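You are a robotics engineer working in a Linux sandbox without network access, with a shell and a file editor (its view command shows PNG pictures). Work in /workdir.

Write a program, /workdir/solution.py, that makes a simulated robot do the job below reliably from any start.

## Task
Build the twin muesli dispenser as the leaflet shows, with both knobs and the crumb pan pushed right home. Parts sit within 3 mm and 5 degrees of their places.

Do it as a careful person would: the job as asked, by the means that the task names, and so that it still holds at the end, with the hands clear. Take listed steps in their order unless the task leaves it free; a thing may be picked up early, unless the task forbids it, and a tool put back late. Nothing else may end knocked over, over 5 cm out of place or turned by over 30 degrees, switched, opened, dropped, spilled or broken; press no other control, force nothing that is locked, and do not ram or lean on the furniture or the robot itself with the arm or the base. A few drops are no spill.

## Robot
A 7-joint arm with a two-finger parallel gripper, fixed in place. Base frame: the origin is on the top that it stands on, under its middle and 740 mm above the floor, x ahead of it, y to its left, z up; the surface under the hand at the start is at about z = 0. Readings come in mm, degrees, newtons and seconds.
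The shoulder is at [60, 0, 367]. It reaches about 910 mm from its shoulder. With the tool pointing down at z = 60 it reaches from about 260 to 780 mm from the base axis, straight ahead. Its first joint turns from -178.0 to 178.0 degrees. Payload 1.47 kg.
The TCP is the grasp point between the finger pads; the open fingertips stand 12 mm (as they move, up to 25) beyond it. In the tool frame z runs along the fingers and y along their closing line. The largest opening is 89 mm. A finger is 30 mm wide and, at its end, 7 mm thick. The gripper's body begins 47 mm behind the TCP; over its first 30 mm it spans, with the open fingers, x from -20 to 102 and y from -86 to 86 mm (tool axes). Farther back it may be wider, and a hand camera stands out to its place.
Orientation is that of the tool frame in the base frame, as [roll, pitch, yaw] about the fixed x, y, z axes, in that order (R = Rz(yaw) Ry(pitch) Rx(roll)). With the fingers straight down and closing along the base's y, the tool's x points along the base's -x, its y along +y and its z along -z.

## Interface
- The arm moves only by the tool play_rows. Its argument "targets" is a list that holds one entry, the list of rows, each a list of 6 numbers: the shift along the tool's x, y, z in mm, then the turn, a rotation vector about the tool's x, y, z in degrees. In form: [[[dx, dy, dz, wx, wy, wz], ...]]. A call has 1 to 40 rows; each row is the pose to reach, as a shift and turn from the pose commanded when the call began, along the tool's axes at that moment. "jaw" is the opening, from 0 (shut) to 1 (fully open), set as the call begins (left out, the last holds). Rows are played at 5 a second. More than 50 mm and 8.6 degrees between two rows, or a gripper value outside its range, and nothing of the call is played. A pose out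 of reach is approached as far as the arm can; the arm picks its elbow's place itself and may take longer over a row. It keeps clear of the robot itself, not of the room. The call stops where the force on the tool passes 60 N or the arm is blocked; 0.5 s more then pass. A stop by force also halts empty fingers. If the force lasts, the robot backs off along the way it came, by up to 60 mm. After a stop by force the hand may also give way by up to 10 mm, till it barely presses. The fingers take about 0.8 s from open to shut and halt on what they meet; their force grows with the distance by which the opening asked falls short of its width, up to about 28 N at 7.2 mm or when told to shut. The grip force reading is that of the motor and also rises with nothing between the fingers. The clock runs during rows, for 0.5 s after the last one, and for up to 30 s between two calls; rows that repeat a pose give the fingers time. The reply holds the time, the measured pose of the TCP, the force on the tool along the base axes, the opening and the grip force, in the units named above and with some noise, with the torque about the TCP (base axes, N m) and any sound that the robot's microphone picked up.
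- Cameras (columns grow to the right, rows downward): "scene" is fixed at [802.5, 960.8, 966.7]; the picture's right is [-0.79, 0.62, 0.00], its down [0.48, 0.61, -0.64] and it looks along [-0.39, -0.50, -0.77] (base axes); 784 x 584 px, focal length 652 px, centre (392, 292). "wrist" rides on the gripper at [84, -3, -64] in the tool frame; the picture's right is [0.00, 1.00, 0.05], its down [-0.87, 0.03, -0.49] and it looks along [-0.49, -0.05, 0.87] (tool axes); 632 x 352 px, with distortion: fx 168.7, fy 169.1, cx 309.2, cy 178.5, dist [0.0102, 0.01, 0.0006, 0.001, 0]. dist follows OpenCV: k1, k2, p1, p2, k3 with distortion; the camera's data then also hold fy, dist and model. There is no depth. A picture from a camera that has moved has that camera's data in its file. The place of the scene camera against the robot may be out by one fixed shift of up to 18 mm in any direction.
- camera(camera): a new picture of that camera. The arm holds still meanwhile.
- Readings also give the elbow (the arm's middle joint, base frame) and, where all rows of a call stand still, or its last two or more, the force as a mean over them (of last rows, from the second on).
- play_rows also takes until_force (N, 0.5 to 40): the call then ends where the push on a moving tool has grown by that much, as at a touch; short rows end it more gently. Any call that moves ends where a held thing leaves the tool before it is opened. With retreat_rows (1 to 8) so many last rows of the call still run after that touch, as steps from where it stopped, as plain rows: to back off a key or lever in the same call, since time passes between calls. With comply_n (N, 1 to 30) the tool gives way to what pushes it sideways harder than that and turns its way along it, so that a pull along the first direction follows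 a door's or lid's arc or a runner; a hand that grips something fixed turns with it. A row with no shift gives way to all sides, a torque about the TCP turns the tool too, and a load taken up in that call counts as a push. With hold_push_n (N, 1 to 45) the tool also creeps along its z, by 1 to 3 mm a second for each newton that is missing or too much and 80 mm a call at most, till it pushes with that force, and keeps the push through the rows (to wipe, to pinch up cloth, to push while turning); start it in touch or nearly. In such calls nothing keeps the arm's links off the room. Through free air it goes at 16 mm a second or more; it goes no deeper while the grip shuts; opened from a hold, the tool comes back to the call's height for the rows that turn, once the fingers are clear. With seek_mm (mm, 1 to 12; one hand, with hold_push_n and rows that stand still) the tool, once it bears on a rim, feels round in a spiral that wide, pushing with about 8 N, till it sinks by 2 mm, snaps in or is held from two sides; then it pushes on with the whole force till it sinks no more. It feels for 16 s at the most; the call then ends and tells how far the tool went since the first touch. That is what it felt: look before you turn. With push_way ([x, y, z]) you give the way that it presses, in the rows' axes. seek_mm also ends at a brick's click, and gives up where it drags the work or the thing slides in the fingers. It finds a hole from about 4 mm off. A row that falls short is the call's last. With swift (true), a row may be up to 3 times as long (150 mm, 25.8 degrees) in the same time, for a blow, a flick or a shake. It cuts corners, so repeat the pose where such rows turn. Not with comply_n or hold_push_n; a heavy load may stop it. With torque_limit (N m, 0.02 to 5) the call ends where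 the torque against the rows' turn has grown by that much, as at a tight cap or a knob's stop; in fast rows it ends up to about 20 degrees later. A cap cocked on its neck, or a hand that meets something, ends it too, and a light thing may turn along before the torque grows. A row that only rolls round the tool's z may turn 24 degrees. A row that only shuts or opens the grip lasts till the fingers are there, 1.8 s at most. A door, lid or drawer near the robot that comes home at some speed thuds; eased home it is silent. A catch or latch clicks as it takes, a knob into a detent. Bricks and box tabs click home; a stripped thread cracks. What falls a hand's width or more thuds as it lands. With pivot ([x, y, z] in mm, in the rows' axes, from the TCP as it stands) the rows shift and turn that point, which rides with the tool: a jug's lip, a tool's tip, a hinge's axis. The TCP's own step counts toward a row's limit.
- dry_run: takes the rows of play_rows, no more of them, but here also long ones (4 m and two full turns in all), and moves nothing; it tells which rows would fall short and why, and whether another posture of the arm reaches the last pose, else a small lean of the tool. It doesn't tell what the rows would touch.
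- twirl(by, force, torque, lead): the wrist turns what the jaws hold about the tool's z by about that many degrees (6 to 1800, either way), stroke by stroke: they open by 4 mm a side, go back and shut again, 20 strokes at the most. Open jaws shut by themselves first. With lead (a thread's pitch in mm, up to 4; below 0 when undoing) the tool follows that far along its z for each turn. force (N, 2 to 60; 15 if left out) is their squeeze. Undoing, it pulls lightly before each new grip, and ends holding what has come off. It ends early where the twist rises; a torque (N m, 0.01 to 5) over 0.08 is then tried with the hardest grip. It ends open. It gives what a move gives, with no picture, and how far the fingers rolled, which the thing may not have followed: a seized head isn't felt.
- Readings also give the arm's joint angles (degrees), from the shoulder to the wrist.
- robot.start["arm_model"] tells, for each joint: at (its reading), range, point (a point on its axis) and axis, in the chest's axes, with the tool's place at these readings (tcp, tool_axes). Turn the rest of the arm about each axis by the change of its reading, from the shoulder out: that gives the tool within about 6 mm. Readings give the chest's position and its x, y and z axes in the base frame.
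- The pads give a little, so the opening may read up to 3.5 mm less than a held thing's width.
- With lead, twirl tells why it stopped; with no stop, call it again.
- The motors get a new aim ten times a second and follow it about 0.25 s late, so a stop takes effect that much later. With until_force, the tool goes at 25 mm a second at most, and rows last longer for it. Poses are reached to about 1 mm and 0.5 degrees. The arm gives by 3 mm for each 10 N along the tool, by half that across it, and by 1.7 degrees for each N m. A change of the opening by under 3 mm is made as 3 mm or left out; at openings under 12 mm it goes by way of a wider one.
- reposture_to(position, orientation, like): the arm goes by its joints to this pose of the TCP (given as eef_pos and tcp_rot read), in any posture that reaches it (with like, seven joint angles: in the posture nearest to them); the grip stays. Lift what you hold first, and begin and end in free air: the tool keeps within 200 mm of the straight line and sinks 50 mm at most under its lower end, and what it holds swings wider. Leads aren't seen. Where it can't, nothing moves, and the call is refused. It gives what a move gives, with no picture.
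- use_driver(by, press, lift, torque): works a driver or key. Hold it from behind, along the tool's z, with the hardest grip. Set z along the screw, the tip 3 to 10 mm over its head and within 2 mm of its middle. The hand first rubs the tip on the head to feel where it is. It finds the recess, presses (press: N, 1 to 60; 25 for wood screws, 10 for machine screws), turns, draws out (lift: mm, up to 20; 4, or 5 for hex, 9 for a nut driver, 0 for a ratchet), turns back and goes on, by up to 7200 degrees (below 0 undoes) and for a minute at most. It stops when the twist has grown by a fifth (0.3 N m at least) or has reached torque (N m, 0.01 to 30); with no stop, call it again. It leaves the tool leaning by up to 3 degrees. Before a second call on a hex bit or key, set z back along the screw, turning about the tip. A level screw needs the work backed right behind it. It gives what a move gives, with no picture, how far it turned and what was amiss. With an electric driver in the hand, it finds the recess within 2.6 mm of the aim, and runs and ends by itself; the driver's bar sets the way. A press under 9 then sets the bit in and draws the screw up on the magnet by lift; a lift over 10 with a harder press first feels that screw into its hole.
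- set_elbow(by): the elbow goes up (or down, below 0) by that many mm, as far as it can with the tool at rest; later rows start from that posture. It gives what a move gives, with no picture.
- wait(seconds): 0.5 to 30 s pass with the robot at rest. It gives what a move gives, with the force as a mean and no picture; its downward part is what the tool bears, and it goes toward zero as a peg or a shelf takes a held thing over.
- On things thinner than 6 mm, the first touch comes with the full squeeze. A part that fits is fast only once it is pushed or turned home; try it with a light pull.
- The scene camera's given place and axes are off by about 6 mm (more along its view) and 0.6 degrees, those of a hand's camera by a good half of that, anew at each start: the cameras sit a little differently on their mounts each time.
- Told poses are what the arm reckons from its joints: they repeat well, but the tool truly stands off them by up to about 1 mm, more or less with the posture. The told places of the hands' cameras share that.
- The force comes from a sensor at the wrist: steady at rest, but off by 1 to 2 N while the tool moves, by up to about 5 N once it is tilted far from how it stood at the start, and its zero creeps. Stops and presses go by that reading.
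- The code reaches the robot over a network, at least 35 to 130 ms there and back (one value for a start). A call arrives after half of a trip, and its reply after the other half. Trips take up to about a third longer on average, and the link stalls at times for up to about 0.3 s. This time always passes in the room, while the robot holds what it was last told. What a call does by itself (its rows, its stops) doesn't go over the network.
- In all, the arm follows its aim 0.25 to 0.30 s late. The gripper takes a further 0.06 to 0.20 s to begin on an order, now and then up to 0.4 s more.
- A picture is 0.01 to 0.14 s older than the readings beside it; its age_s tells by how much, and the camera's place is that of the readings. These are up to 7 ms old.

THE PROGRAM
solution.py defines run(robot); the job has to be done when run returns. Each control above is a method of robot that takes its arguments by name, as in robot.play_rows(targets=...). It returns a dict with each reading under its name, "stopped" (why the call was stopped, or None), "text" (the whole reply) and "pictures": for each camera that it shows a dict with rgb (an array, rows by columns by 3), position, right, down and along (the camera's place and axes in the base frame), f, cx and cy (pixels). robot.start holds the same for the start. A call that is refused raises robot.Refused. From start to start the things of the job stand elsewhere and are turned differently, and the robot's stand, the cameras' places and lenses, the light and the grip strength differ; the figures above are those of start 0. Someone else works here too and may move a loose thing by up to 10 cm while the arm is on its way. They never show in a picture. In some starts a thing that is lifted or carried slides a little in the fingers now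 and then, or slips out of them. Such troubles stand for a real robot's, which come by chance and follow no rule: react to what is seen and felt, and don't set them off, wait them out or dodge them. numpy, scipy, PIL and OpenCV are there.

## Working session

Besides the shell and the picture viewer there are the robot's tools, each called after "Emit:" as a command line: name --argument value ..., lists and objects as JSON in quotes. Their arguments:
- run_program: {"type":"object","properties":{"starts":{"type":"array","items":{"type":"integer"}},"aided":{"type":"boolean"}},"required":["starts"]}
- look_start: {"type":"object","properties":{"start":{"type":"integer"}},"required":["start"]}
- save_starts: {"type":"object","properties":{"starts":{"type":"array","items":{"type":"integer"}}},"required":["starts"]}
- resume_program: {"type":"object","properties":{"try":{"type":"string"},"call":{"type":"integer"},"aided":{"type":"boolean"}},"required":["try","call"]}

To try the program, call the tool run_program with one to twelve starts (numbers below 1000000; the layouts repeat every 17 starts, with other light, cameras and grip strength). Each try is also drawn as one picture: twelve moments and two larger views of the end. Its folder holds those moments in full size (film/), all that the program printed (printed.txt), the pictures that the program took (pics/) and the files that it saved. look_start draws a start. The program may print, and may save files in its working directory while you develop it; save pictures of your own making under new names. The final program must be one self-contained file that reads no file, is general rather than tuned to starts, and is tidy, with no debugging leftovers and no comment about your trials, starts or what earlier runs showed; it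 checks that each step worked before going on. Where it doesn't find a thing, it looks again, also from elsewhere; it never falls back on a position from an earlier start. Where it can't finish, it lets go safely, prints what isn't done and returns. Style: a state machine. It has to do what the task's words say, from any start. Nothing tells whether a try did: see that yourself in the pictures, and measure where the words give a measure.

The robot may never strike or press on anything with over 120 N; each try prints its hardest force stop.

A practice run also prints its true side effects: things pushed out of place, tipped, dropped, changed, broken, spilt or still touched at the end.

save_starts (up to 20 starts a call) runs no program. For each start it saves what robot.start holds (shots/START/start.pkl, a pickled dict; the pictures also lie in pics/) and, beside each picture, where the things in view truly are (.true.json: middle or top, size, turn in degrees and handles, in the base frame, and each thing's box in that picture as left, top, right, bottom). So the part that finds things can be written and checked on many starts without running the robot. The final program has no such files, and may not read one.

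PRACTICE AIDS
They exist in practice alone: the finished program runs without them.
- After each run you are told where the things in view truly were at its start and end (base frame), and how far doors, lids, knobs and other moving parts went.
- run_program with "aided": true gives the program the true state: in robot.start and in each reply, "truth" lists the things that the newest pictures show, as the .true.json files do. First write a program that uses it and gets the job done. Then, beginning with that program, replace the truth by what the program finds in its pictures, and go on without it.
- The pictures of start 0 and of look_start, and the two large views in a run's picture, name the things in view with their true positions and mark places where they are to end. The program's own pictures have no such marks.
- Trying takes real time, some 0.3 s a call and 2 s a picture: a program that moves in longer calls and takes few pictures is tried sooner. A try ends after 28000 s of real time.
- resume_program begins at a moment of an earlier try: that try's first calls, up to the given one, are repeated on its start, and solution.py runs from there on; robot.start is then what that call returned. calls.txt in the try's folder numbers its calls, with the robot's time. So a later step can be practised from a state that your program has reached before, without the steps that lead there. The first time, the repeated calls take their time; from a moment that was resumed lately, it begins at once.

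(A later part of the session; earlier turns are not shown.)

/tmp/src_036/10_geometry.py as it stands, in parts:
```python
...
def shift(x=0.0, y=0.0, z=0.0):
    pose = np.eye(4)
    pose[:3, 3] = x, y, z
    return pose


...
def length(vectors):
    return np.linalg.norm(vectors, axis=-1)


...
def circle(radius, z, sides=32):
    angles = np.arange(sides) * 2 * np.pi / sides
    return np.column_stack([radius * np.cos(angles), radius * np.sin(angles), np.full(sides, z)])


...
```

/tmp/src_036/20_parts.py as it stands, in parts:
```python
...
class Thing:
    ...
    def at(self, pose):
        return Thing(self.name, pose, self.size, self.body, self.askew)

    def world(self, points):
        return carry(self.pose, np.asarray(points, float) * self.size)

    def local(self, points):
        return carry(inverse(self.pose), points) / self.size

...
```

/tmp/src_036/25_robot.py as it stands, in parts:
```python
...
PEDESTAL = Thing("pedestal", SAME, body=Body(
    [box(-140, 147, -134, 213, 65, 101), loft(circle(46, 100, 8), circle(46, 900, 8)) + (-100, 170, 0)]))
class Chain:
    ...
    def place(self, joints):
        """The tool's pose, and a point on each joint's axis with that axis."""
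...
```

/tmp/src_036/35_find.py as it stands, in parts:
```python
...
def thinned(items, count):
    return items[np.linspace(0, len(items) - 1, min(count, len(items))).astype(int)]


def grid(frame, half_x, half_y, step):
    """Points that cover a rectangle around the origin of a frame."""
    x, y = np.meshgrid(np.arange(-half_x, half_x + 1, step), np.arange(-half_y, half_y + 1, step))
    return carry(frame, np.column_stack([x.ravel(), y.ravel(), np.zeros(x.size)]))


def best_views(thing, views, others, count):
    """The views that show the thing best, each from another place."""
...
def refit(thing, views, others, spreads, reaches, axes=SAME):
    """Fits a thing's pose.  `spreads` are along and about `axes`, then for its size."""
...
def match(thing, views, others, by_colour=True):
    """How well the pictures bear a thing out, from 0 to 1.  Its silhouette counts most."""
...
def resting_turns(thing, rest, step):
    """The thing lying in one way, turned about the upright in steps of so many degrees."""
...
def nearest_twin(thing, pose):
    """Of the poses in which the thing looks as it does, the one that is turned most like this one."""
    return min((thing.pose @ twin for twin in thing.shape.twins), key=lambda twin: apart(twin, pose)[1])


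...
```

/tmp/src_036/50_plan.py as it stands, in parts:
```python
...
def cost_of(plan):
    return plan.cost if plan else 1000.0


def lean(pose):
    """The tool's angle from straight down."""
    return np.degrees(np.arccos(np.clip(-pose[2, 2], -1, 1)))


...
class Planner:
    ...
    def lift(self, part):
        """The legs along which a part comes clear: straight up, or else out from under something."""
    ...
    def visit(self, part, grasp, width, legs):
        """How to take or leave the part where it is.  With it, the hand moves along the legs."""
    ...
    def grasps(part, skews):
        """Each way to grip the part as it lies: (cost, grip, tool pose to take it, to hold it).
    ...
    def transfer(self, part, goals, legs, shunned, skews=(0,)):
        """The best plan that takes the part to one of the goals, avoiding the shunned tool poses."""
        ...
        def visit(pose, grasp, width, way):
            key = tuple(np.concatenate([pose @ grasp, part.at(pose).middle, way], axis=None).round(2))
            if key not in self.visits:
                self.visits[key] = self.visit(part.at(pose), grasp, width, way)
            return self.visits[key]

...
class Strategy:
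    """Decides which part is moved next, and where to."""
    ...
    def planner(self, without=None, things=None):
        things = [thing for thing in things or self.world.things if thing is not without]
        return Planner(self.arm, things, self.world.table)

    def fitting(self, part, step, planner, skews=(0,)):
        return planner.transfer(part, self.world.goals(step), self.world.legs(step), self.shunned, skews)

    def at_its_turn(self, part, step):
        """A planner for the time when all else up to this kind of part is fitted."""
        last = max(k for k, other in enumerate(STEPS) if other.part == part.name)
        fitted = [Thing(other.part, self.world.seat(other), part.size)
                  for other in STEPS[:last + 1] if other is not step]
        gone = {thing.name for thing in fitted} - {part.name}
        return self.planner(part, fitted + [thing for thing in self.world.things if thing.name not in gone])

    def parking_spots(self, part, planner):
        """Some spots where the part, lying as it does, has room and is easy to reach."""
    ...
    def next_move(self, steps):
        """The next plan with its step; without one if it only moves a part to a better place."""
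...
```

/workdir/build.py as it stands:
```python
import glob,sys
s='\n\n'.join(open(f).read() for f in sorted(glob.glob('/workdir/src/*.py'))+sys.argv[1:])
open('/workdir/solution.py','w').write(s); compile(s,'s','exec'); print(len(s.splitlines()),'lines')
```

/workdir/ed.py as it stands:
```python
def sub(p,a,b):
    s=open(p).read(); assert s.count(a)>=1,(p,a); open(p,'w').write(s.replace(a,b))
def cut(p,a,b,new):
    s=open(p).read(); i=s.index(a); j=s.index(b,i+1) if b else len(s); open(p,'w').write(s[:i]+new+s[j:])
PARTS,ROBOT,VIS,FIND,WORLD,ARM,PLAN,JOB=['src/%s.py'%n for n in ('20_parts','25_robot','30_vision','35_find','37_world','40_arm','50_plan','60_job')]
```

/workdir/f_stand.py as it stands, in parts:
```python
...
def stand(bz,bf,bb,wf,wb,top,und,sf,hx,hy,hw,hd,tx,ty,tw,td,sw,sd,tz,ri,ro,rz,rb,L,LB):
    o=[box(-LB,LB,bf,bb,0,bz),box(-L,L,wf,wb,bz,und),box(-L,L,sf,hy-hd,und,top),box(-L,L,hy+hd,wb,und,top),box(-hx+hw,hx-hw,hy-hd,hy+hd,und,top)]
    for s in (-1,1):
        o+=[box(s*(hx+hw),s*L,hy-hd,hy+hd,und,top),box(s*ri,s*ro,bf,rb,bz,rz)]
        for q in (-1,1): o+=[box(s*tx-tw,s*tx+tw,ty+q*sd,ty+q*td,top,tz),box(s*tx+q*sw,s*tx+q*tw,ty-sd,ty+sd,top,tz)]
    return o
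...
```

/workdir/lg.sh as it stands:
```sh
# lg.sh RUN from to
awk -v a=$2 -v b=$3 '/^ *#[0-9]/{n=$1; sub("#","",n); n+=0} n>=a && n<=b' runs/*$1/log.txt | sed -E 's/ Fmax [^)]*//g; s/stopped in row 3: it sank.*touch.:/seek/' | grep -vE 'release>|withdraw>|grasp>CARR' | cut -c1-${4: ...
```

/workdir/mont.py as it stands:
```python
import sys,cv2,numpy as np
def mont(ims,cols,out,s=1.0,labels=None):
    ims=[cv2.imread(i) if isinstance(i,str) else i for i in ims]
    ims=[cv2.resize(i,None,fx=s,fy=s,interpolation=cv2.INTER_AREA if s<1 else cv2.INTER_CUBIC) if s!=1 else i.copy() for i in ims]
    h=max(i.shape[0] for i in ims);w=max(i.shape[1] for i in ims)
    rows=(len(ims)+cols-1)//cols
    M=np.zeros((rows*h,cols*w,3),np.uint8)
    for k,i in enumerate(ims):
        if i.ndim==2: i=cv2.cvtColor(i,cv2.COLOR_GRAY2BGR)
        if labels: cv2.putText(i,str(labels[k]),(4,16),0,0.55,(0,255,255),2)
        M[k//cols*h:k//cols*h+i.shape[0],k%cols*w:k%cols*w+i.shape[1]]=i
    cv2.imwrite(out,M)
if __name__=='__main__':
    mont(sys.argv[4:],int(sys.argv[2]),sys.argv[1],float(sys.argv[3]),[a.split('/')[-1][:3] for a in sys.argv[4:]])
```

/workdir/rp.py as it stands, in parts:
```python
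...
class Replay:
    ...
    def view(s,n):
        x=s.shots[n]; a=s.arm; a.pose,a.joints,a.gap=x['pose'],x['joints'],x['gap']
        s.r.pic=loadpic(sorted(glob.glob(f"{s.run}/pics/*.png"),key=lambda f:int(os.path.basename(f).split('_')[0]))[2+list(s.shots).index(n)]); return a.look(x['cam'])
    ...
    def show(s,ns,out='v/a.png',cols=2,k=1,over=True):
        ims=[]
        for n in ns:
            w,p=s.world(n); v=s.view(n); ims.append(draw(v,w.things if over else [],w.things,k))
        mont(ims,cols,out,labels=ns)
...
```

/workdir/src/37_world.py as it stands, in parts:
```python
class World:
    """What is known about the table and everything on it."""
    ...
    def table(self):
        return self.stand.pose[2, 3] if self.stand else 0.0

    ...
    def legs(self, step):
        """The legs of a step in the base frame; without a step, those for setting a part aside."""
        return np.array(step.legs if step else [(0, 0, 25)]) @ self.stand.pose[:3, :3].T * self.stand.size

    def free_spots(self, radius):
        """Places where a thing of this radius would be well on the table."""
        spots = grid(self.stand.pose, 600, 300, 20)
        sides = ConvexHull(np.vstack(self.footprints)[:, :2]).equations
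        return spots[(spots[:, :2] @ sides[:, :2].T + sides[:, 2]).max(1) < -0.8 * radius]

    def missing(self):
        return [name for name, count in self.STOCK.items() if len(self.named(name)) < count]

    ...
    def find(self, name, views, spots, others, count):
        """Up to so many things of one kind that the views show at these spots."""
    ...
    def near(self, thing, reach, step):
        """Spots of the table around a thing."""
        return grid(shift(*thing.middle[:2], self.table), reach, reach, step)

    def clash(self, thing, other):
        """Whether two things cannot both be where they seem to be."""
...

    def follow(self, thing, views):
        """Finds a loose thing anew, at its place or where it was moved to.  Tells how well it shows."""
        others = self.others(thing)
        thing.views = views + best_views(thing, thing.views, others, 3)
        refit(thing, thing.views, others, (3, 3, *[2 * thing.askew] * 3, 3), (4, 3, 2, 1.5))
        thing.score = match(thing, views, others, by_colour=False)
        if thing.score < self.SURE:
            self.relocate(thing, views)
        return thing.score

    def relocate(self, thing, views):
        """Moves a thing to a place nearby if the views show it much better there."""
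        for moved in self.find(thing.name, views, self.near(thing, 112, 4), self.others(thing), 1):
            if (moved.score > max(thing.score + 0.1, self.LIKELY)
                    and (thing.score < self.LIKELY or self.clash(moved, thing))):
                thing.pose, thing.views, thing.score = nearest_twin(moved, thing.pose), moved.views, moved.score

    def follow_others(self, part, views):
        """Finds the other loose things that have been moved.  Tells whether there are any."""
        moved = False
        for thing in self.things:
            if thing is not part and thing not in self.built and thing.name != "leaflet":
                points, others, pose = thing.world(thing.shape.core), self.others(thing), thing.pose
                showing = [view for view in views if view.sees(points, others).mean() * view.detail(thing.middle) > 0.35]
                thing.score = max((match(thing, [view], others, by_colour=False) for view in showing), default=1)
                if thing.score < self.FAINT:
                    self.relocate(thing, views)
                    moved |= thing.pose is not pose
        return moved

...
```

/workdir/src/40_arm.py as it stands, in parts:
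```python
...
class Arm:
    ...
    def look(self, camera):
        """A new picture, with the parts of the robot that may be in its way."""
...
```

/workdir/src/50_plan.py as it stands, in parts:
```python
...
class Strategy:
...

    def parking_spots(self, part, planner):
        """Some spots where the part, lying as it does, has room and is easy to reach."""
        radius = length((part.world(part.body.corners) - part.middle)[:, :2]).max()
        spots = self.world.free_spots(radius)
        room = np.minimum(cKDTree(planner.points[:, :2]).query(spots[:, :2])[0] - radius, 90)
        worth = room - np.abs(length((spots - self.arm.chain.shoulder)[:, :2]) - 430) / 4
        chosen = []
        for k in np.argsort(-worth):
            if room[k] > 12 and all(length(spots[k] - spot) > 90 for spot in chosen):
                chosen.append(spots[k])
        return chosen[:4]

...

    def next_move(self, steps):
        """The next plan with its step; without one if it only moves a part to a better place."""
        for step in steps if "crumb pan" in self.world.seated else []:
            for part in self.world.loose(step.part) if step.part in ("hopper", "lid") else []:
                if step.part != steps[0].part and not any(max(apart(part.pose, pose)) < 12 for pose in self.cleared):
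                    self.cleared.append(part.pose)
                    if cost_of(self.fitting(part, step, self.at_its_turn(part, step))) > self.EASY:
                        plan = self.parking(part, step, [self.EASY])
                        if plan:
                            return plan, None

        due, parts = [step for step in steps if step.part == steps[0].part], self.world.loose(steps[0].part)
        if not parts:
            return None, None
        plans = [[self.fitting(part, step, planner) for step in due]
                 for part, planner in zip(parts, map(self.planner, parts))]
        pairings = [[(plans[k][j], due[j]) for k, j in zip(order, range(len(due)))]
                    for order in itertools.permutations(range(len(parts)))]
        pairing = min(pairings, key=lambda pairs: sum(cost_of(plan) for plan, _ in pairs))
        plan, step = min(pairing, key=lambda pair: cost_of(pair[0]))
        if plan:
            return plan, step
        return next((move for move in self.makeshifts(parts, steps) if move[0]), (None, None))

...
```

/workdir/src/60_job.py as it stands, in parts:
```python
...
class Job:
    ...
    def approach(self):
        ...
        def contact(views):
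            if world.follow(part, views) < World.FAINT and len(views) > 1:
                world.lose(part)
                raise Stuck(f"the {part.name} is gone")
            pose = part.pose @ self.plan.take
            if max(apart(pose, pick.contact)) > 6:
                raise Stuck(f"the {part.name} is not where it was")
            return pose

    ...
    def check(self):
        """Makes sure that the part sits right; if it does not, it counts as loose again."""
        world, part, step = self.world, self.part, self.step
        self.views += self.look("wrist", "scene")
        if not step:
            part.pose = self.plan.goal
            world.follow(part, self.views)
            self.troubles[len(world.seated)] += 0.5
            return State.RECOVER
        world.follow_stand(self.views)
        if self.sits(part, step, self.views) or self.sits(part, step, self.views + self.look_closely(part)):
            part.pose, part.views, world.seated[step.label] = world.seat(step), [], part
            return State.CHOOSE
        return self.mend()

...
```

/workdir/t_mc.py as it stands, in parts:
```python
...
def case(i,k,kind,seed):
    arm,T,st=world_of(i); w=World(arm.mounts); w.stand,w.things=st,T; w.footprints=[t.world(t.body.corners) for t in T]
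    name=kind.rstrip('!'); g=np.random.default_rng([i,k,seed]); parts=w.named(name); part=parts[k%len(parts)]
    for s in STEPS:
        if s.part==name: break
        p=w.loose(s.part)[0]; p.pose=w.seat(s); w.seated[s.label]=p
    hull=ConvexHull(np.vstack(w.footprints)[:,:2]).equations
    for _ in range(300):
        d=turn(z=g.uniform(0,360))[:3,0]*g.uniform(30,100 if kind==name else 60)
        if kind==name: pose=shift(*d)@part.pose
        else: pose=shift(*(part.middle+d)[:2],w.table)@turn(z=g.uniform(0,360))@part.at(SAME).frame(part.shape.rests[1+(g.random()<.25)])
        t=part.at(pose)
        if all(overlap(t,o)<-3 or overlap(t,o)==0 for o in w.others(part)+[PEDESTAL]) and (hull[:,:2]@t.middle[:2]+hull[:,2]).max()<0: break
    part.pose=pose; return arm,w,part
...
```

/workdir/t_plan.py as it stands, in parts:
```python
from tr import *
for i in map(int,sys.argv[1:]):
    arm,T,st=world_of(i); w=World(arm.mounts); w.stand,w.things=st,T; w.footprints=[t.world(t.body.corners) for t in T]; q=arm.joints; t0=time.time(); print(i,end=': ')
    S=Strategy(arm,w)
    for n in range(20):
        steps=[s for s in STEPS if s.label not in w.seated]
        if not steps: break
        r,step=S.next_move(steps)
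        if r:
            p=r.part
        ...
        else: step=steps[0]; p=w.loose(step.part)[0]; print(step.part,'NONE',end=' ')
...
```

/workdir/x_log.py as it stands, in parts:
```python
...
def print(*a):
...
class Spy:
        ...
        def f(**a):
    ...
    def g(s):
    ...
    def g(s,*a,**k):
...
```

```bash
cd /workdir; export OMP_NUM_THREADS=1 OPENBLAS_NUM_THREADS=1; cat > t.py <<'E'
from t_mc import *
def top(w,part,spots=()):
    im=np.full((400,520,3),255,np.uint8); f=lambda p:(w.stand.local(p)[...,:2]*(.4,-.4)+(260,230)).astype(np.int32)
    for t in w.things+[PEDESTAL]:
        for s in t.body.solids: cv2.polylines(im,[cv2.convexHull(f(t.world(s)))],True,(0,0,255) if t is part else (90,90,90))
    for s in spots: cv2.circle(im,tuple(map(int,f(s))),3,(0,160,0),-1)
    cv2.polylines(im,[cv2.convexHull(f(np.vstack(w.footprints)))],True,(255,200,200))
    return im
ims=[]
for c in ((3,1,0),(10,1,0),(3,1,1),(10,1,1),(1,0,0),(7,0,1)):
    arm,w,part=case(c[0],c[1],'hopper!',c[2]); S=Strategy(arm,w); P=S.planner(part); lift=P.lift(part)
    sp=S.parking_spots(part,P)
    V=[(round(g.width),round(lean(part.pose@t)),P.visit(part,t,g.width,lift)) for _,g,t,h in P.grasps(part,(0,-15,15))]
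    print(c,lift.round(),len(sp),[(a,b,round(v.cost)) for a,b,v in V if v][:8]); ims.append(top(w,part,sp))
mont(ims,3,'v/a.png')
E
python3 t.py
```

```text
(3, 1, 0) [[ 0.  0. 30.]] 0 [(49, 15, 2), (49, 15, 2), (49, 21, 4), (49, 21, 4), (49, 0, 1), (49, 0, 1), (49, 15, 2), (49, 15, 2)]
(10, 1, 0) [[ 0.  0. 30.]] 0 [(40, 33, 14), (40, 33, 14), (40, 21, 15), (40, 21, 8), (40, 15, 16), (40, 21, 5), (40, 21, 5), (40, 0, 4)]
(3, 1, 1) [[ 0.  0. 30.]] 0 [(39, 45, 31), (39, 45, 27), (39, 47, 8), (39, 47, 7), (39, 47, 27), (39, 47, 29), (39, 45, 32), (39, 45, 27)]
(10, 1, 1) [[ 0.  0. 30.]] 0 [(40, 61, 28), (40, 61, 28), (40, 47, 25), (40, 47, 28), (40, 45, 5), (40, 45, 5), (40, 47, 3), (40, 47, 2)]
(1, 0, 0) [[ 0.  0. 30.]] 1 [(49, 15, 28), (49, 15, 34), (49, 21, 6), (49, 21, 5), (49, 0, 7), (49, 0, 7), (49, 15, 32), (49, 15, 30)]
(7, 0, 1) [[  0.   0.   0.]
 [-25.   4.   0.]] 0 [(47, 15, 42), (47, 15, 42), (47, 21, 13), (47, 21, 13), (47, 21, 29), (47, 21, 29), (47, 0, 27), (47, 0, 30)]
```

View /workdir/v/a.png

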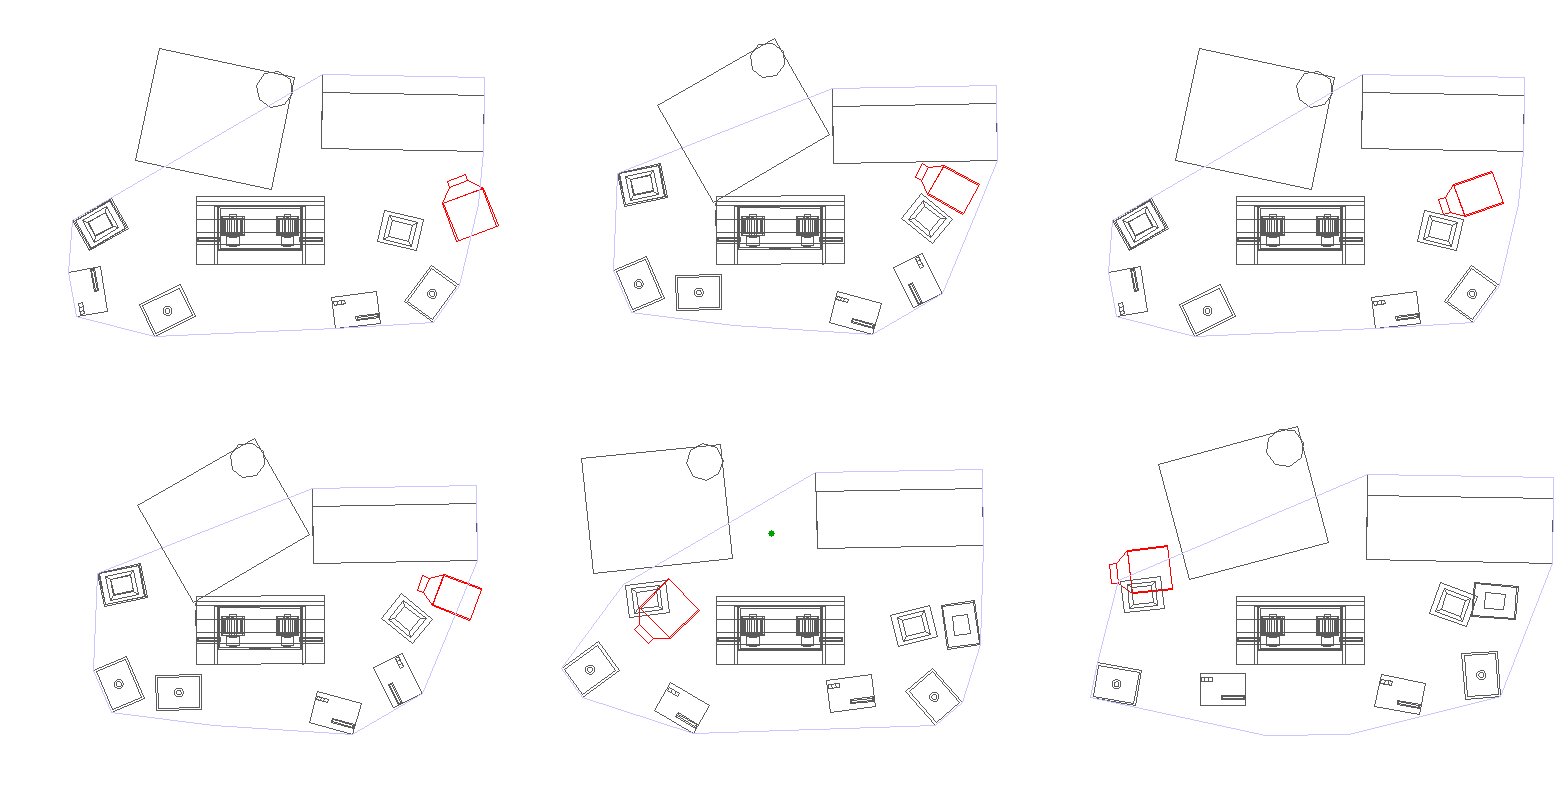

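```bash
cd /workdir; export OMP_NUM_THREADS=1 OPENBLAS_NUM_THREADS=1; cat > /tmp/e.py <<'E'
from ed import *
cut(WORLD,"    def free_spots(self, radius):","    def missing(self):",'''    def table_spots(self, outline):
        """Places where a thing with this outline would be well on the table."""
        spots = grid(self.stand.pose, 600, 300, 20)
        sides = ConvexHull(np.vstack(self.footprints)[:, :2]).equations
        reach = 0.8 * (outline @ sides[:, :2].T).max(0)
        return spots[(spots[:, :2] @ sides[:, :2].T + sides[:, 2] + reach).max(1) < 0]

''')
cut(PLAN,"    def parking_spots(self, part, planner):","    def next_move(self, steps):",'''    def parked(self, part, obstacles):
        """The part, turned as it is, at some places where it has room and is easy to reach."""
        outline = part.world(thinned(part.shape.skin, 150))[:, :2]
        spots, chosen = self.world.table_spots(outline), []
        room = obstacles.query(spots[:, None, :2] + outline, distance_upper_bound=90)[0].min(1, initial=90)
        worth = room - np.abs(length((spots - self.arm.chain.shoulder)[:, :2]) - 430) / 4
        for k in np.argsort(-worth):
            if room[k] > 18 and all(length(spots[k] - spot) > 90 for spot in chosen):
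                chosen.append(spots[k])
        return [part.at(shift(*spot) @ part.pose) for spot in chosen[:5]]

    def parking(self, part, step, limits):
        """A plan that sets the part down where its step will cost less than the first limit that can be met."""
        now, later = self.planner(part), self.at_its_turn(part, step)
        obstacles = cKDTree(np.unique(now.points[:, :2] // 3, axis=0) * 3 + 1.5)
        for limit, rest in itertools.product(limits, part.shape.rests):
            by_turn = [self.parked(part.at(pose), obstacles) for pose in resting_turns(part, rest, 45)]
            for places in itertools.zip_longest(*by_turn):
                goals = [thing.pose @ twin for thing in filter(None, places)
                         if cost_of(self.fitting(thing, step, later)) < limit for twin in part.shape.twins]
                plan = now.transfer(part, goals, self.world.legs(None), self.shunned, (0, -15, 15))
                if plan:
                    return plan
        return None

''')
E
python3 /tmp/e.py; sed -i 's/    for _ in range(300):/    for _ in range(600):/; s/g.uniform(30,100 if kind==name else 60)/g.uniform(30,100 if kind==name else 60 if _<300 else 130)/' t_mc.py; head -12 dev.py; (python3 t_mc.py 0 'hopper!' 2 > /tmp/mc0 2>&1; python3 t_plan.py 0 1 2 3 4 5 6 7 8 9 10 11 12 13 14 15 16 > /tmp/pl 2>&1 ) & python3 t_mc.py 1 'hopper!' 2 > /tmp/mc1 2>&1; wait
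```

```text
import glob,pickle,json,os,sys,time,types
import numpy as np, cv2
from mont import mont
np.set_printoptions(precision=2,suppress=True,linewidth=200)
def source(): return '\n\n'.join(open(f).read() for f in sorted(glob.glob('/workdir/src/*.py')))
for _f in sorted(glob.glob('/workdir/src/*.py')): exec(compile(open(_f).read(),_f,'exec'),globals())
def loadpic(png):
    d={k:(np.array(v) if isinstance(v,list) else v) for k,v in json.load(open(png[:-4]+'.json')).items()}
    d['rgb']=cv2.imread(png)[:,:,::-1].copy(); return d
def draw(view,things,others=(),s=2,crop=None,pad=25,col=(0,255,255)):
    im=cv2.resize(view.rgb[:,:,::-1],None,fx=s,fy=s,interpolation=cv2.INTER_CUBIC); al=[]
    for t in things:
Still running in the background as job /tmp/bash_jobs.1000/f08a05dba284 (pid 11009).
```

```bash
sleep 200; cat /tmp/mc0 /tmp/mc1 | sed -E 's/hopp [0-9]\(w3 L0,0\) //; s/hopp //g' | grep -E "NONE|PARK"; cat /tmp/pl | cut -c1-330
```

```text
1 0 0 r338 mouth102 24(w3 L30,30) PARK 109(w3 L47,45) t11
8 0 0 r352 mouth-60 50(w3 L45,45) PARK 58(w48 L15,0) 57(w3 L60,30) t32
12 0 0 r717 mouth-13 23(w3 L15,15) PARK 22(w37 L0,0) 54(w3 L60,30) t82
14 0 0 r716 mouth-23 PARK 21(w40 L0,0) 50(w3 L45,45) t45
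2 0 1 r372 mouth139 PARK 22(w47 L0,0) 59(w3 L45,45) t32
8 0 1 r303 mouth57 49(w3 L45,45) PARK 58(w48 L15,0) 57(w3 L60,30) t36
9 0 1 r315 mouth178 PARK 21(w38 L0,0) 50(w3 L45,45) t81
12 0 1 r627 mouth16 23(w3 L15,15) PARK 30(w46 L0,0) 57(w3 L60,30) t31
13 0 1 r465 mouth9 PARK 21(w51 L0,0) 54(w3 L60,30) t23
14 0 1 r553 mouth-150 PARK 23(w50 L0,0) 57(w3 L60,30) t25
1 1 0 r877 mouth112 26(w3 L15,15) NONE t113
2 1 0 r644 mouth-168 10(w3 L0,0) PARK 153(w3 L61,30) t13
3 1 0 r705 mouth-55 PARK 22(w49 L0,0) 57(w3 L60,30) t25
4 1 0 r724 mouth-24 58(w3 L60,30) PARK 21(w37 L0,0) 66(w3 L45,45) t105
6 1 0 r725 mouth-53 12(w3 L15,15) PARK 22(w52 L0,0) 57(w3 L60,30) t24
7 1 0 r704 mouth26 PARK 21(w37 L0,0) 58(w3 L45,45) t57
8 1 0 r854 mouth-50 PARK 76(w48 L15,0) 59(w3 L60,30) t33
9 1 0 r601 mouth-118 13(w3 L0,0) PARK 85(w3 L47,45) t10
10 1 0 r575 mouth-18 PARK 21(w40 L0,0) 51(w3 L45,45) t34
13 1 0 r782 mouth96 PARK 21(w40 L0,0) 51(w3 L45,45) PARK 54(w40 L15,0) 55(w3 L45,45) t153
16 1 0 r902 mouth80 PARK lid 63(w22 L45,45) NONE t196
0 1 1 r846 mouth-75 10(w3 L0,0) PARK lid 57(w23 L30,30) NONE t154
1 1 1 r825 mouth63 26(w3 L15,15) PARK 61(w39 L15,0) 55(w3 L45,45) t63
2 1 1 r663 mouth125 10(w3 L0,0) PARK 23(w47 L0,0) 63(w3 L60,30) t36
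3 1 1 r610 mouth34 PARK 21(w39 L0,0) 58(w3 L60,30) t66
4 1 1 r721 mouth-83 58(w3 L60,30) PARK 94(w3 L47,45) t7
6 1 1 r735 mouth115 12(w3 L15,15) PARK 57(w52 L15,0) 57(w3 L60,30) t27
7 1 1 r709 mouth122 PARK 29(w47 L15,15) 57(w3 L60,30) t27
9 1 1 r563 mouth116 13(w3 L0,0) PARK 23(w47 L0,0) 64(w3 L45,45) t31
10 1 1 r638 mouth-9 PARK 21(w40 L0,0) 51(w3 L45,45) t30
13 1 1 r810 mouth-27 PARK 21(w40 L0,0) 51(w3 L45,45) PARK 21(w51 L0,0) 54(w3 L60,30) t91
0: PARK lid 27(w22 L30,30;1,3 j5 -5) [13] chut 38(w56 L30,30;20,3 j5 -25) [33] whee 42(w56 L15,15;7,16 j5 25) [22] t 53
1: PARK lid 53(w22 L45,45;7,4 j5 52) [13] knob 46(w32 L15,15;11,22 j5 19) [11] t 59
2: chut 39(w3 L15,15;13,3 j5 -21) [12] knob 32(w32 L0,0;9,23 j5 -0) [11] t 32
3: chut 41(w56 L30,30;21,5 j5 -24) [23] PARK whee 34(w45 L15,15;1,1 j5 -5) [21] knob 37(w32 L0,0;14,22 j5 0) [11] t 47
4: PARK lid 26(w22 L30,30;0,3 j5 -1) [12] PARK whee 87(w56 L21,15;34,2 j5 24) [12] knob 32(w32 L0,0;7,25 j5 0) [11] PARK knob 39(w32 L15,15;25,3 j5 11) [12] hopp 58(w3 L60,30;7,2 j5 -7) [22] t 80
5: chut 36(w46 L15,15;20,9 j5 37) [23] whee 32(w56 L15,15;3,26 j5 -13) [11] knob 37(w32 L15,15;4,13 j5 3) [11] t 47
6: chut 52(w3 L15,15;25,3 j5 163) [22] t 50
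7: chut 30(w46 L15,15;17,6 j5 -36) [13] whee 30(w56 L15,15;9,17 j5 28) [22] knob 33(w32 L0,0;7,25 j5 0) [11] knob 41(w32 L0,0;18,23 j5 0) [11] t 31
8: PARK hopp 55(w49 L15,0;2,1 j5 2) [11] PARK lid 50(w22 L45,45;5,4 j5 64) [12] PARK whee 37(w45 L15,15;10,4 j5 -31) [33] hopp 55(w3 L60,30;4,1 j5 46) [13] t 79
9: whee 54(w56 L15,15;28,15 j5 -157) [22] knob 34(w32 L0,0;12,22 j5 -0) [21] knob 41(w32 L0,0;11,22 j5 -0) [11] lid 54(w22 L45,45;7,6 j5 18) [12] t 33
10: chut 41(w46 L15,15;15,12 j5 5) [33] whee 64(w56 L15,15;4,41 j5 19) [21] knob 33(w32 L15,15;11,11 j5 23) [11] knob 44(w32 L0,0;19,17 j5 -0) [11] t 61
11: chut 52(w3 L15,15;25,3 j5 165) [12] whee 44(w56 L0,0;29,15 j5 -0) [11] knob 33(w32 L0,0;12,21 j5 -0) [11] knob 39(w32 L0,0;14,24 j5 -0) [11] t 32
12: chut 57(w3 L15,15;30,3 j5 -163) [12] knob 37(w32 L0,0;6,24 j5 0) [11] t 81
13: PARK hopp 21(w39 L0,0;0,1 j5 -0) [11] chut 49(w3 L15,15;23,3 j5 38) [23] whee 44(w56 L15,15;7,17 j5 41) [22] hopp 51(w3 L45,45;5,2 j5 -44) [22] t 99
14: whee 40(w56 L15,15;4,16 j5 10) [12] PARK whee 108(w45 L45,45;46,9 j5 -63) [21] knob 55(w31 L0,0;8,18 j5 -0) [11] t 55
15: whee 31(w56 L15,15;6,14 j5 17) [22] knob 33(w31 L0,0;11,22 j5 0) [11] knob 34(w31 L0,0;8,26 j5 0) [11] t 38
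16: PARK lid 27(w22 L30,30;3,2 j5 -12) [11] chut 40(w56 L30,30;14,3 j5 -16) [12] whee 33(w56 L0,0;28,5 j5 0) [11] whee 81(w56 L15,15;59,18 j5 169) [22] t 34
```

```bash
cd /workdir; export OMP_NUM_THREADS=1 OPENBLAS_NUM_THREADS=1; sh lg.sh 036_start81 50 160 230; sh lg.sh 036_start71 295 400 230; tail -3 /tmp/mc1; for h in 0 1; do (for k in pan lid hopper chute wheel 'chute!'; do python3 t_mc.py $h $k 1 | sed "s/^/$k /"; done > /tmp/mc$h 2>&1 &) ; done
```

```text
#65 search>CHOO hopper:1mm|39 hopper:1mm|42 missing []  cpu107
#65 choose>APPR == crumb pan cost 6 w4 lean 0,0 
#72 approach>None pan:4mm|48 missing [] pan[-0.2,0.1,-0.1|56] pan[-63,13,-0.4|48]
APPROACH: the pan is not where it was
#73 recover>CHOO  
#73 choose>APPR == crumb pan cost 6 w4 lean 0,0 
#79 approach>None chute:450mm|100 pan:32mm|57 missing [] pan[-0.6,0,1.1|60] pan[-34,-3.7,0.3|57]
APPROACH: the pan is not where it was
#80 recover>CHOO  
#80 choose>APPR == crumb pan cost 6 w4 lean 0,0 
#84 approach>None chute:450mm|100 missing [] pan[34,5.8,-0.3|58]
APPROACH: the pan is not where it was
#84 recover>CHOO  
#84 choose>APPR == crumb pan cost 6 w4 lean 0,0 
#97 approach>GRAS  pan[-0.2,-0.1,0.2|58] pan[-0.1,0.1,0|59] pan[-3.7,-2.5,-0.5|56]
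#108 carry>LOWE  held[0,4.3,-0.1|46] stand[0.2,1.5,0.3|55] held[0,-0.1,0.1|42] stand[0,-0.7,-0.3|55] stand[0,0,0|22]
#126 lower>RELE  creep(-4.6)
#155 push>CHEC  stand[0,0,0|29] creep(-1.4)
#157 check>CHOO  stand[-0.3,0.7,0.2|59] seated[-0.9,-0.3,1.6,0.8,-0.1,-0.3|51]
#157 choose>APPR == muesli tag cost 7 w4 lean 0,0 
#298 check>CHOO  stand[0.2,0.1,0|74] seated[1.5,-0.9,-0.2,-0.4,-0.4,-0.3|67]
#298 choose>APPR == left chute cost 54 w46 lean 15,15 
#310 approach>GRAS  chut[-0.2,0.1,-0.5|61] chut[0.1,0.1,0.3|70] chut[0.1,0,0.3|76]
    #313 play_rows stopped in row 4: the held thing left the tool; the commanded pose is   F [-0.4, 0.7, 0.0]
#313 grasp>None gap 5.6 
GRASP: stopped in row 4: the held thing left the tool; the commanded pose is now the measured one
#315 recover>SEAR  
#346 search>CHOO wheel:1mm|49 wheel:2mm|43 knob:1mm|46 hopper:1mm|47 missing []  cpu64
#346 choose>APPR == left chute cost 157 w3 lean 66,15  cpu56
#359 approach>GRAS  chut[-0.4,0,-0.2|67] chut[-0.1,0,0.1|73] chut[0.1,0,-0.2|72]
#371 carry>LOWE  held[0.6,2.3,-0.3|62] stand[-0.1,0.2,-0.2|70] held[-0.2,-0.6,0.3|58] stand[0.1,-0.1,-0.1|69] stand[0.3,-0.3,0|69]
#390 lower>RELE  creep(-0.7)
#396 check>CHOO  stand[-0.2,0.2,0|71] seated[-0.8,-0.3,-0.4,-0.1,0.4,0.3|67]
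#396 choose>APPR == right wheel cost 6 w56 lean 0,0 
14 1 1 r432 mouth52 hopp 1(w3 L0,0) hopp 52(w3 L60,30) t2
15 1 1 r394 mouth-92 hopp 2(w3 L0,0) hopp 53(w3 L45,45) t2
16 1 1 r931 mouth-118 hopp 5(w3 L0,0) NONE t106
```

```bash
cd /workdir; python3 - <<'E'
import glob,re,collections
D=collections.defaultdict(list)
for f in sorted(glob.glob('runs/02[4-9]*/log.txt')+glob.glob('runs/03*/log.txt')):
    for l in open(f):
        if 'approach>GRAS' in l:
            h=re.findall(r'(\w+)\[([-\d.]+),([-\d.]+),([-\d.]+)\|(-?\d+)\]',l)
            if len(h)==3: D[h[0][0]].append([int(x[4]) for x in h]+[max(abs(float(v)) for v in h[2][1:3])])
for k,v in D.items(): print(k,len(v),[sorted(x[i] for x in v)[:4] for i in range(3)],sorted(x[3] for x in v)[-4:])
E
```

```text
pan 45 [[53, 54, 55, 55], [50, 51, 54, 55], [43, 43, 45, 46]] [1.0, 1.1, 2.2, 3.7]
mues 35 [[35, 37, 38, 43], [47, 48, 52, 53], [39, 49, 51, 53]] [0.5, 0.8, 1.1, 2.5]
gran 33 [[37, 38, 40, 40], [46, 49, 50, 50], [30, 50, 51, 51]] [0.4, 0.4, 0.7, 1.1]
knob 56 [[44, 47, 49, 49], [48, 49, 50, 51], [28, 34, 37, 38]] [0.8, 0.9, 0.9, 2.5]
lid 52 [[68, 70, 70, 72], [52, 52, 52, 52], [48, 49, 51, 52]] [0.7, 0.8, 0.9, 2.0]
chut 61 [[59, 60, 61, 61], [54, 58, 61, 63], [35, 54, 55, 56]] [0.7, 0.8, 1.3, 1.5]
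whee 61 [[40, 44, 46, 46], [52, 53, 54, 55], [51, 52, 53, 56]] [1.1, 1.3, 1.3, 1.3]
hopp 57 [[31, 31, 34, 37], [26, 26, 27, 28], [17, 19, 21, 21]] [0.5, 0.5, 0.6, 0.7]
```

```bash
cd /workdir; export OMP_NUM_THREADS=1 OPENBLAS_NUM_THREADS=1; cat > /tmp/e.py <<'E'
from ed import *
cut(WORLD,"    def follow(self, thing, views):","    def follow_others(self, part, views):",'''    def follow(self, thing, views):
        """Finds a loose thing anew at about its place.  Tells how well it shows."""
        others = self.others(thing)
        thing.views = views + best_views(thing, thing.views, others, 3)
        refit(thing, thing.views, others, (3, 3, *[2 * thing.askew] * 3, 3), (4, 3, 2, 1.5))
        thing.score = match(thing, views, others, by_colour=False)
        return thing.score

    def relocate(self, thing, views):
        """Moves a thing to a place nearby if the views show it much better there."""
        here = match(thing, views, self.others(thing), by_colour=False)
        for moved in self.find(thing.name, views, self.near(thing, 112, 4), self.others(thing), 1):
            if moved.score > max(here + 0.1, self.LIKELY) and (here < self.LIKELY or self.clash(moved, thing)):
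                thing.pose, thing.views, thing.score = nearest_twin(moved, thing.pose), moved.views, moved.score

''')
sub(JOB,'''            if world.follow(part, views) < World.FAINT and len(views) > 1:
''','''            close_up = len(views) == 1  # it shows only a bit of the part
            if world.follow(part, views) < World.SURE:
                world.relocate(part, views + self.look("scene") if close_up else views)
            if part.score < (0.1 if close_up else World.FAINT):
''')
sub(JOB,'''            world.follow(part, self.views)
''','''            if world.follow(part, self.views) < World.SURE:
                world.relocate(part, self.views)
''')
E
python3 /tmp/e.py; cat > t.py <<'E'
from rp import *
R=Replay('036_start81'); ns=[n for n in R.shots if 66<n<99]; sc=None
for n in ns:
    x=R.shots[n]
    if x['cam']=='scene': sc=n; continue
    if not sc or n+1 in R.shots: continue
    w,p=R.world(n); w.scene_known=True; T=[t['centre'] for t in x['truth'] if 'pan' in t['name']][0]; V=[R.view(n)]
    s=w.follow(p,V); e=length(p.middle-T); w.relocate(p,V+[R.view(sc if n>73 else 77)]); print(n,sc,round(s,2),round(e,1),round(p.score,2),length(p.middle-T).round(1))
R.show([79,97],over=True)
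E
python3 t.py
```

```text
72 70 0.03 68.7 0.6 3.6
79 77 0.45 3.7 0.45 3.7
91 89 0.56 1.2 0.56 1.2
97 89 0.39 1.9 0.39 1.9
```

View /workdir/v/a.png

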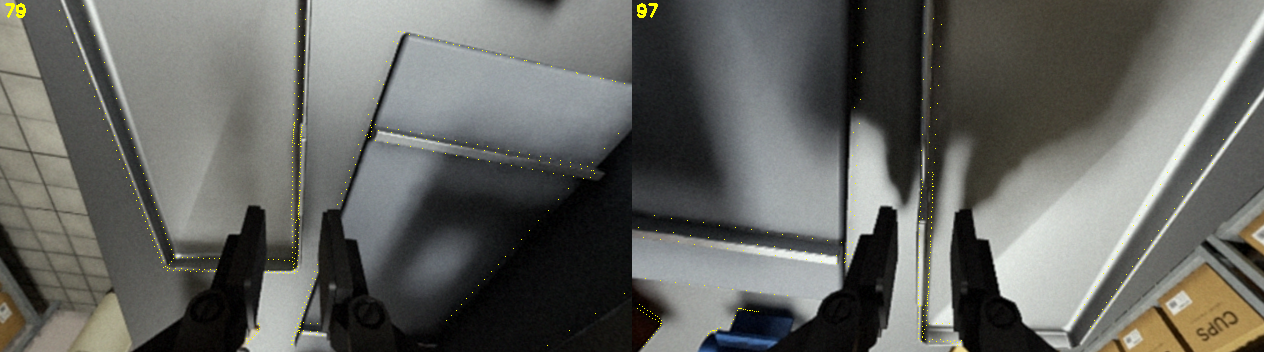

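```bash
sleep 540; cat /tmp/mc0 /tmp/mc1 | awk '{n[$1]++} /NONE/{f[$1]++} END{for(k in n) print k,n[k],f[k]+0}'; grep -h NONE /tmp/mc0 /tmp/mc1; pgrep -fa t_mc
```

```text
pan 34 0
chute 34 0
hopper 34 0
lid 34 9
lid 0 0 0 r538 mouth-16 lid 1(w23 L0,0) NONE t48
lid 1 0 0 r454 mouth13 lid 2(w22 L0,0) NONE t28
lid 8 0 0 r687 mouth-21 lid 32(w22 L30,30) NONE t64
lid 16 0 0 r318 mouth41 lid 9(w22 L15,15) NONE t40
lid 0 1 0 r873 mouth-52 lid 1(w23 L0,0) NONE t30
lid 1 1 0 r898 mouth-59 lid 2(w22 L0,0) NONE t20
lid 4 1 0 r885 mouth-58 lid 1(w21 L0,0) NONE t15
lid 8 1 0 r902 mouth-19 lid 9(w22 L15,15) NONE t50
lid 16 1 0 r874 mouth-28 lid 3(w22 L0,0) NONE t30
```

```bash
cd /workdir; for i in $(seq 56); do pgrep -f t_mc.py >/dev/null || break; sleep 10; done; cat /tmp/mc0 /tmp/mc1 | awk '{n[$1]++} /NONE/{f[$1]++} END{for(k in n) print k,n[k],f[k]+0}'; grep -h NONE /tmp/mc0 /tmp/mc1 | grep -v ^lid; pgrep -fa t_mc
```

```text
pan 34 0
wheel 34 1
chute 34 0
hopper 34 0
lid 34 9
wheel 16 0 0 r156 mouth-1 whee 33(w56 L0,0) NONE t79
```

```bash
cd /workdir; for i in $(seq 56); do pgrep -f t_mc.py >/dev/null || break; sleep 10; done; grep -h '^chute!' /tmp/mc0 /tmp/mc1 | sed -E 's/chute! //; s/chut //g'; pgrep -fa t_mc
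```

```text
0 1 0 r356 mouth-74 38(w57 L30,30) PARK 22(w47 L15,15) 62(w47 L60,30) t65
1 1 0 r695 mouth107 2(w56 L0,0) PARK 5(w46 L0,0) 59(w46 L45,45) t42
2 1 0 r502 mouth151 39(w3 L15,15) PARK whee 1(w54 L0,0) PARK hopp 3(w3 L0,0) PARK 74(w54 L33,30) 63(w54 L45,45) NONE t148
3 1 0 r509 mouth-56 41(w56 L30,30) PARK 112(w56 L47,45) 9(w56 L0,0) t11
4 1 0 r688 mouth90 2(w53 L0,0) PARK 41(w53 L15,15) 62(w53 L45,45) t15
5 1 0 r269 mouth77 26(w56 L0,0) PARK 102(w46 L33,60) 11(w56 L0,0) t11
6 1 0 r342 mouth45 51(w3 L15,15) PARK 105(w49 L33,60) 7(w60 L0,0) t8
7 1 0 r446 mouth31 27(w44 L15,15) PARK 80(w44 L15,75) 8(w54 L0,0) t8
8 1 0 r620 mouth29 4(w55 L0,0) 81(w55 L15,75) t1
9 1 0 r345 mouth-95 25(w54 L15,15) PARK 5(w45 L0,0) 67(w45 L60,30) t54
10 1 0 r376 mouth75 41(w47 L15,15) 140(w58 L15,75) t6
11 1 0 r763 mouth165 52(w3 L15,15) 93(w55 L15,75) t6
12 1 0 r183 mouth-68 5(w53 L0,0) PARK 132(w44 L21,75) 1(w53 L0,0) t5
13 1 0 r197 mouth168 2(w58 L0,0) PARK whee 19(w58 L15,15) NONE t157
14 1 0 r312 mouth-172 16(w58 L15,15) 198(w58 L15,75) t2
15 1 0 r472 mouth-67 10(w55 L0,0) PARK whee 3(w55 L0,0) PARK hopp 2(w3 L0,0) NONE t204
16 1 0 r904 mouth-173 1(w56 L0,0) 59(w56 L45,45) t1
```

```bash
cd /workdir; for i in $(seq 56); do pgrep -f t_mc.py >/dev/null || break; sleep 10; done; grep -h '^chute!' /tmp/mc0 | sed -E 's/chute! //; s/chut //g'; pgrep -fa t_mc; python3 build.py x_log.py
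```

```text
0 0 0 r166 mouth-5 2(w57 L0,0) 150(w47 L30,60) t3
1 0 0 r346 mouth-124 2(w56 L0,0) 71(w56 L30,60) t3
2 0 0 r212 mouth35 6(w44 L0,0) PARK whee 1(w54 L0,0) PARK hopp 10(w3 L0,0) PARK 67(w44 L15,0) 61(w44 L45,45) NONE t172
3 0 0 r233 mouth-157 2(w56 L0,0) PARK 72(w56 L15,0) 60(w56 L45,45) t17
4 0 0 r401 mouth-157 22(w53 L0,0) 117(w44 L30,60) t4
5 0 0 r215 mouth-129 8(w56 L0,0) PARK 55(w46 L21,15) 55(w46 L45,45) t45
6 0 0 r171 mouth55 1(w60 L0,0) PARK whee 8(w60 L0,0) PARK hopp 12(w3 L15,15) NONE t252
7 0 0 r215 mouth-51 2(w54 L0,0) PARK whee 14(w54 L15,15) PARK hopp 7(w3 L0,0) 73(w54 L45,45) t157
8 0 0 r337 mouth-20 2(w55 L0,0) 58(w55 L30,60) t1
9 0 0 r244 mouth-16 2(w54 L0,0) PARK 49(w54 L21,15) 68(w54 L30,60) t15
10 0 0 r209 mouth129 8(w58 L0,0) PARK whee 16(w58 L15,15) PARK hopp 5(w3 L0,0) PARK 83(w47 L45,45) 64(w47 L45,45) NONE t226
11 0 0 r191 mouth-16 10(w55 L0,0) 213(w55 L15,75) t2
12 0 0 r539 mouth8 57(w3 L15,15) PARK 29(w44 L15,15) 65(w44 L45,45) t40
13 0 0 r551 mouth-11 49(w3 L15,15) PARK 101(w58 L33,60) 5(w58 L0,0) t7
14 0 0 r439 mouth124 25(w58 L15,15) 86(w58 L15,75) t4
15 0 0 r311 mouth118 14(w55 L0,0) PARK 44(w55 L30,30) 67(w55 L30,60) t18
16 0 0 r396 mouth-107 40(w56 L30,30) PARK 1(w56 L0,0) 63(w56 L45,45) t10
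2393 lines
```

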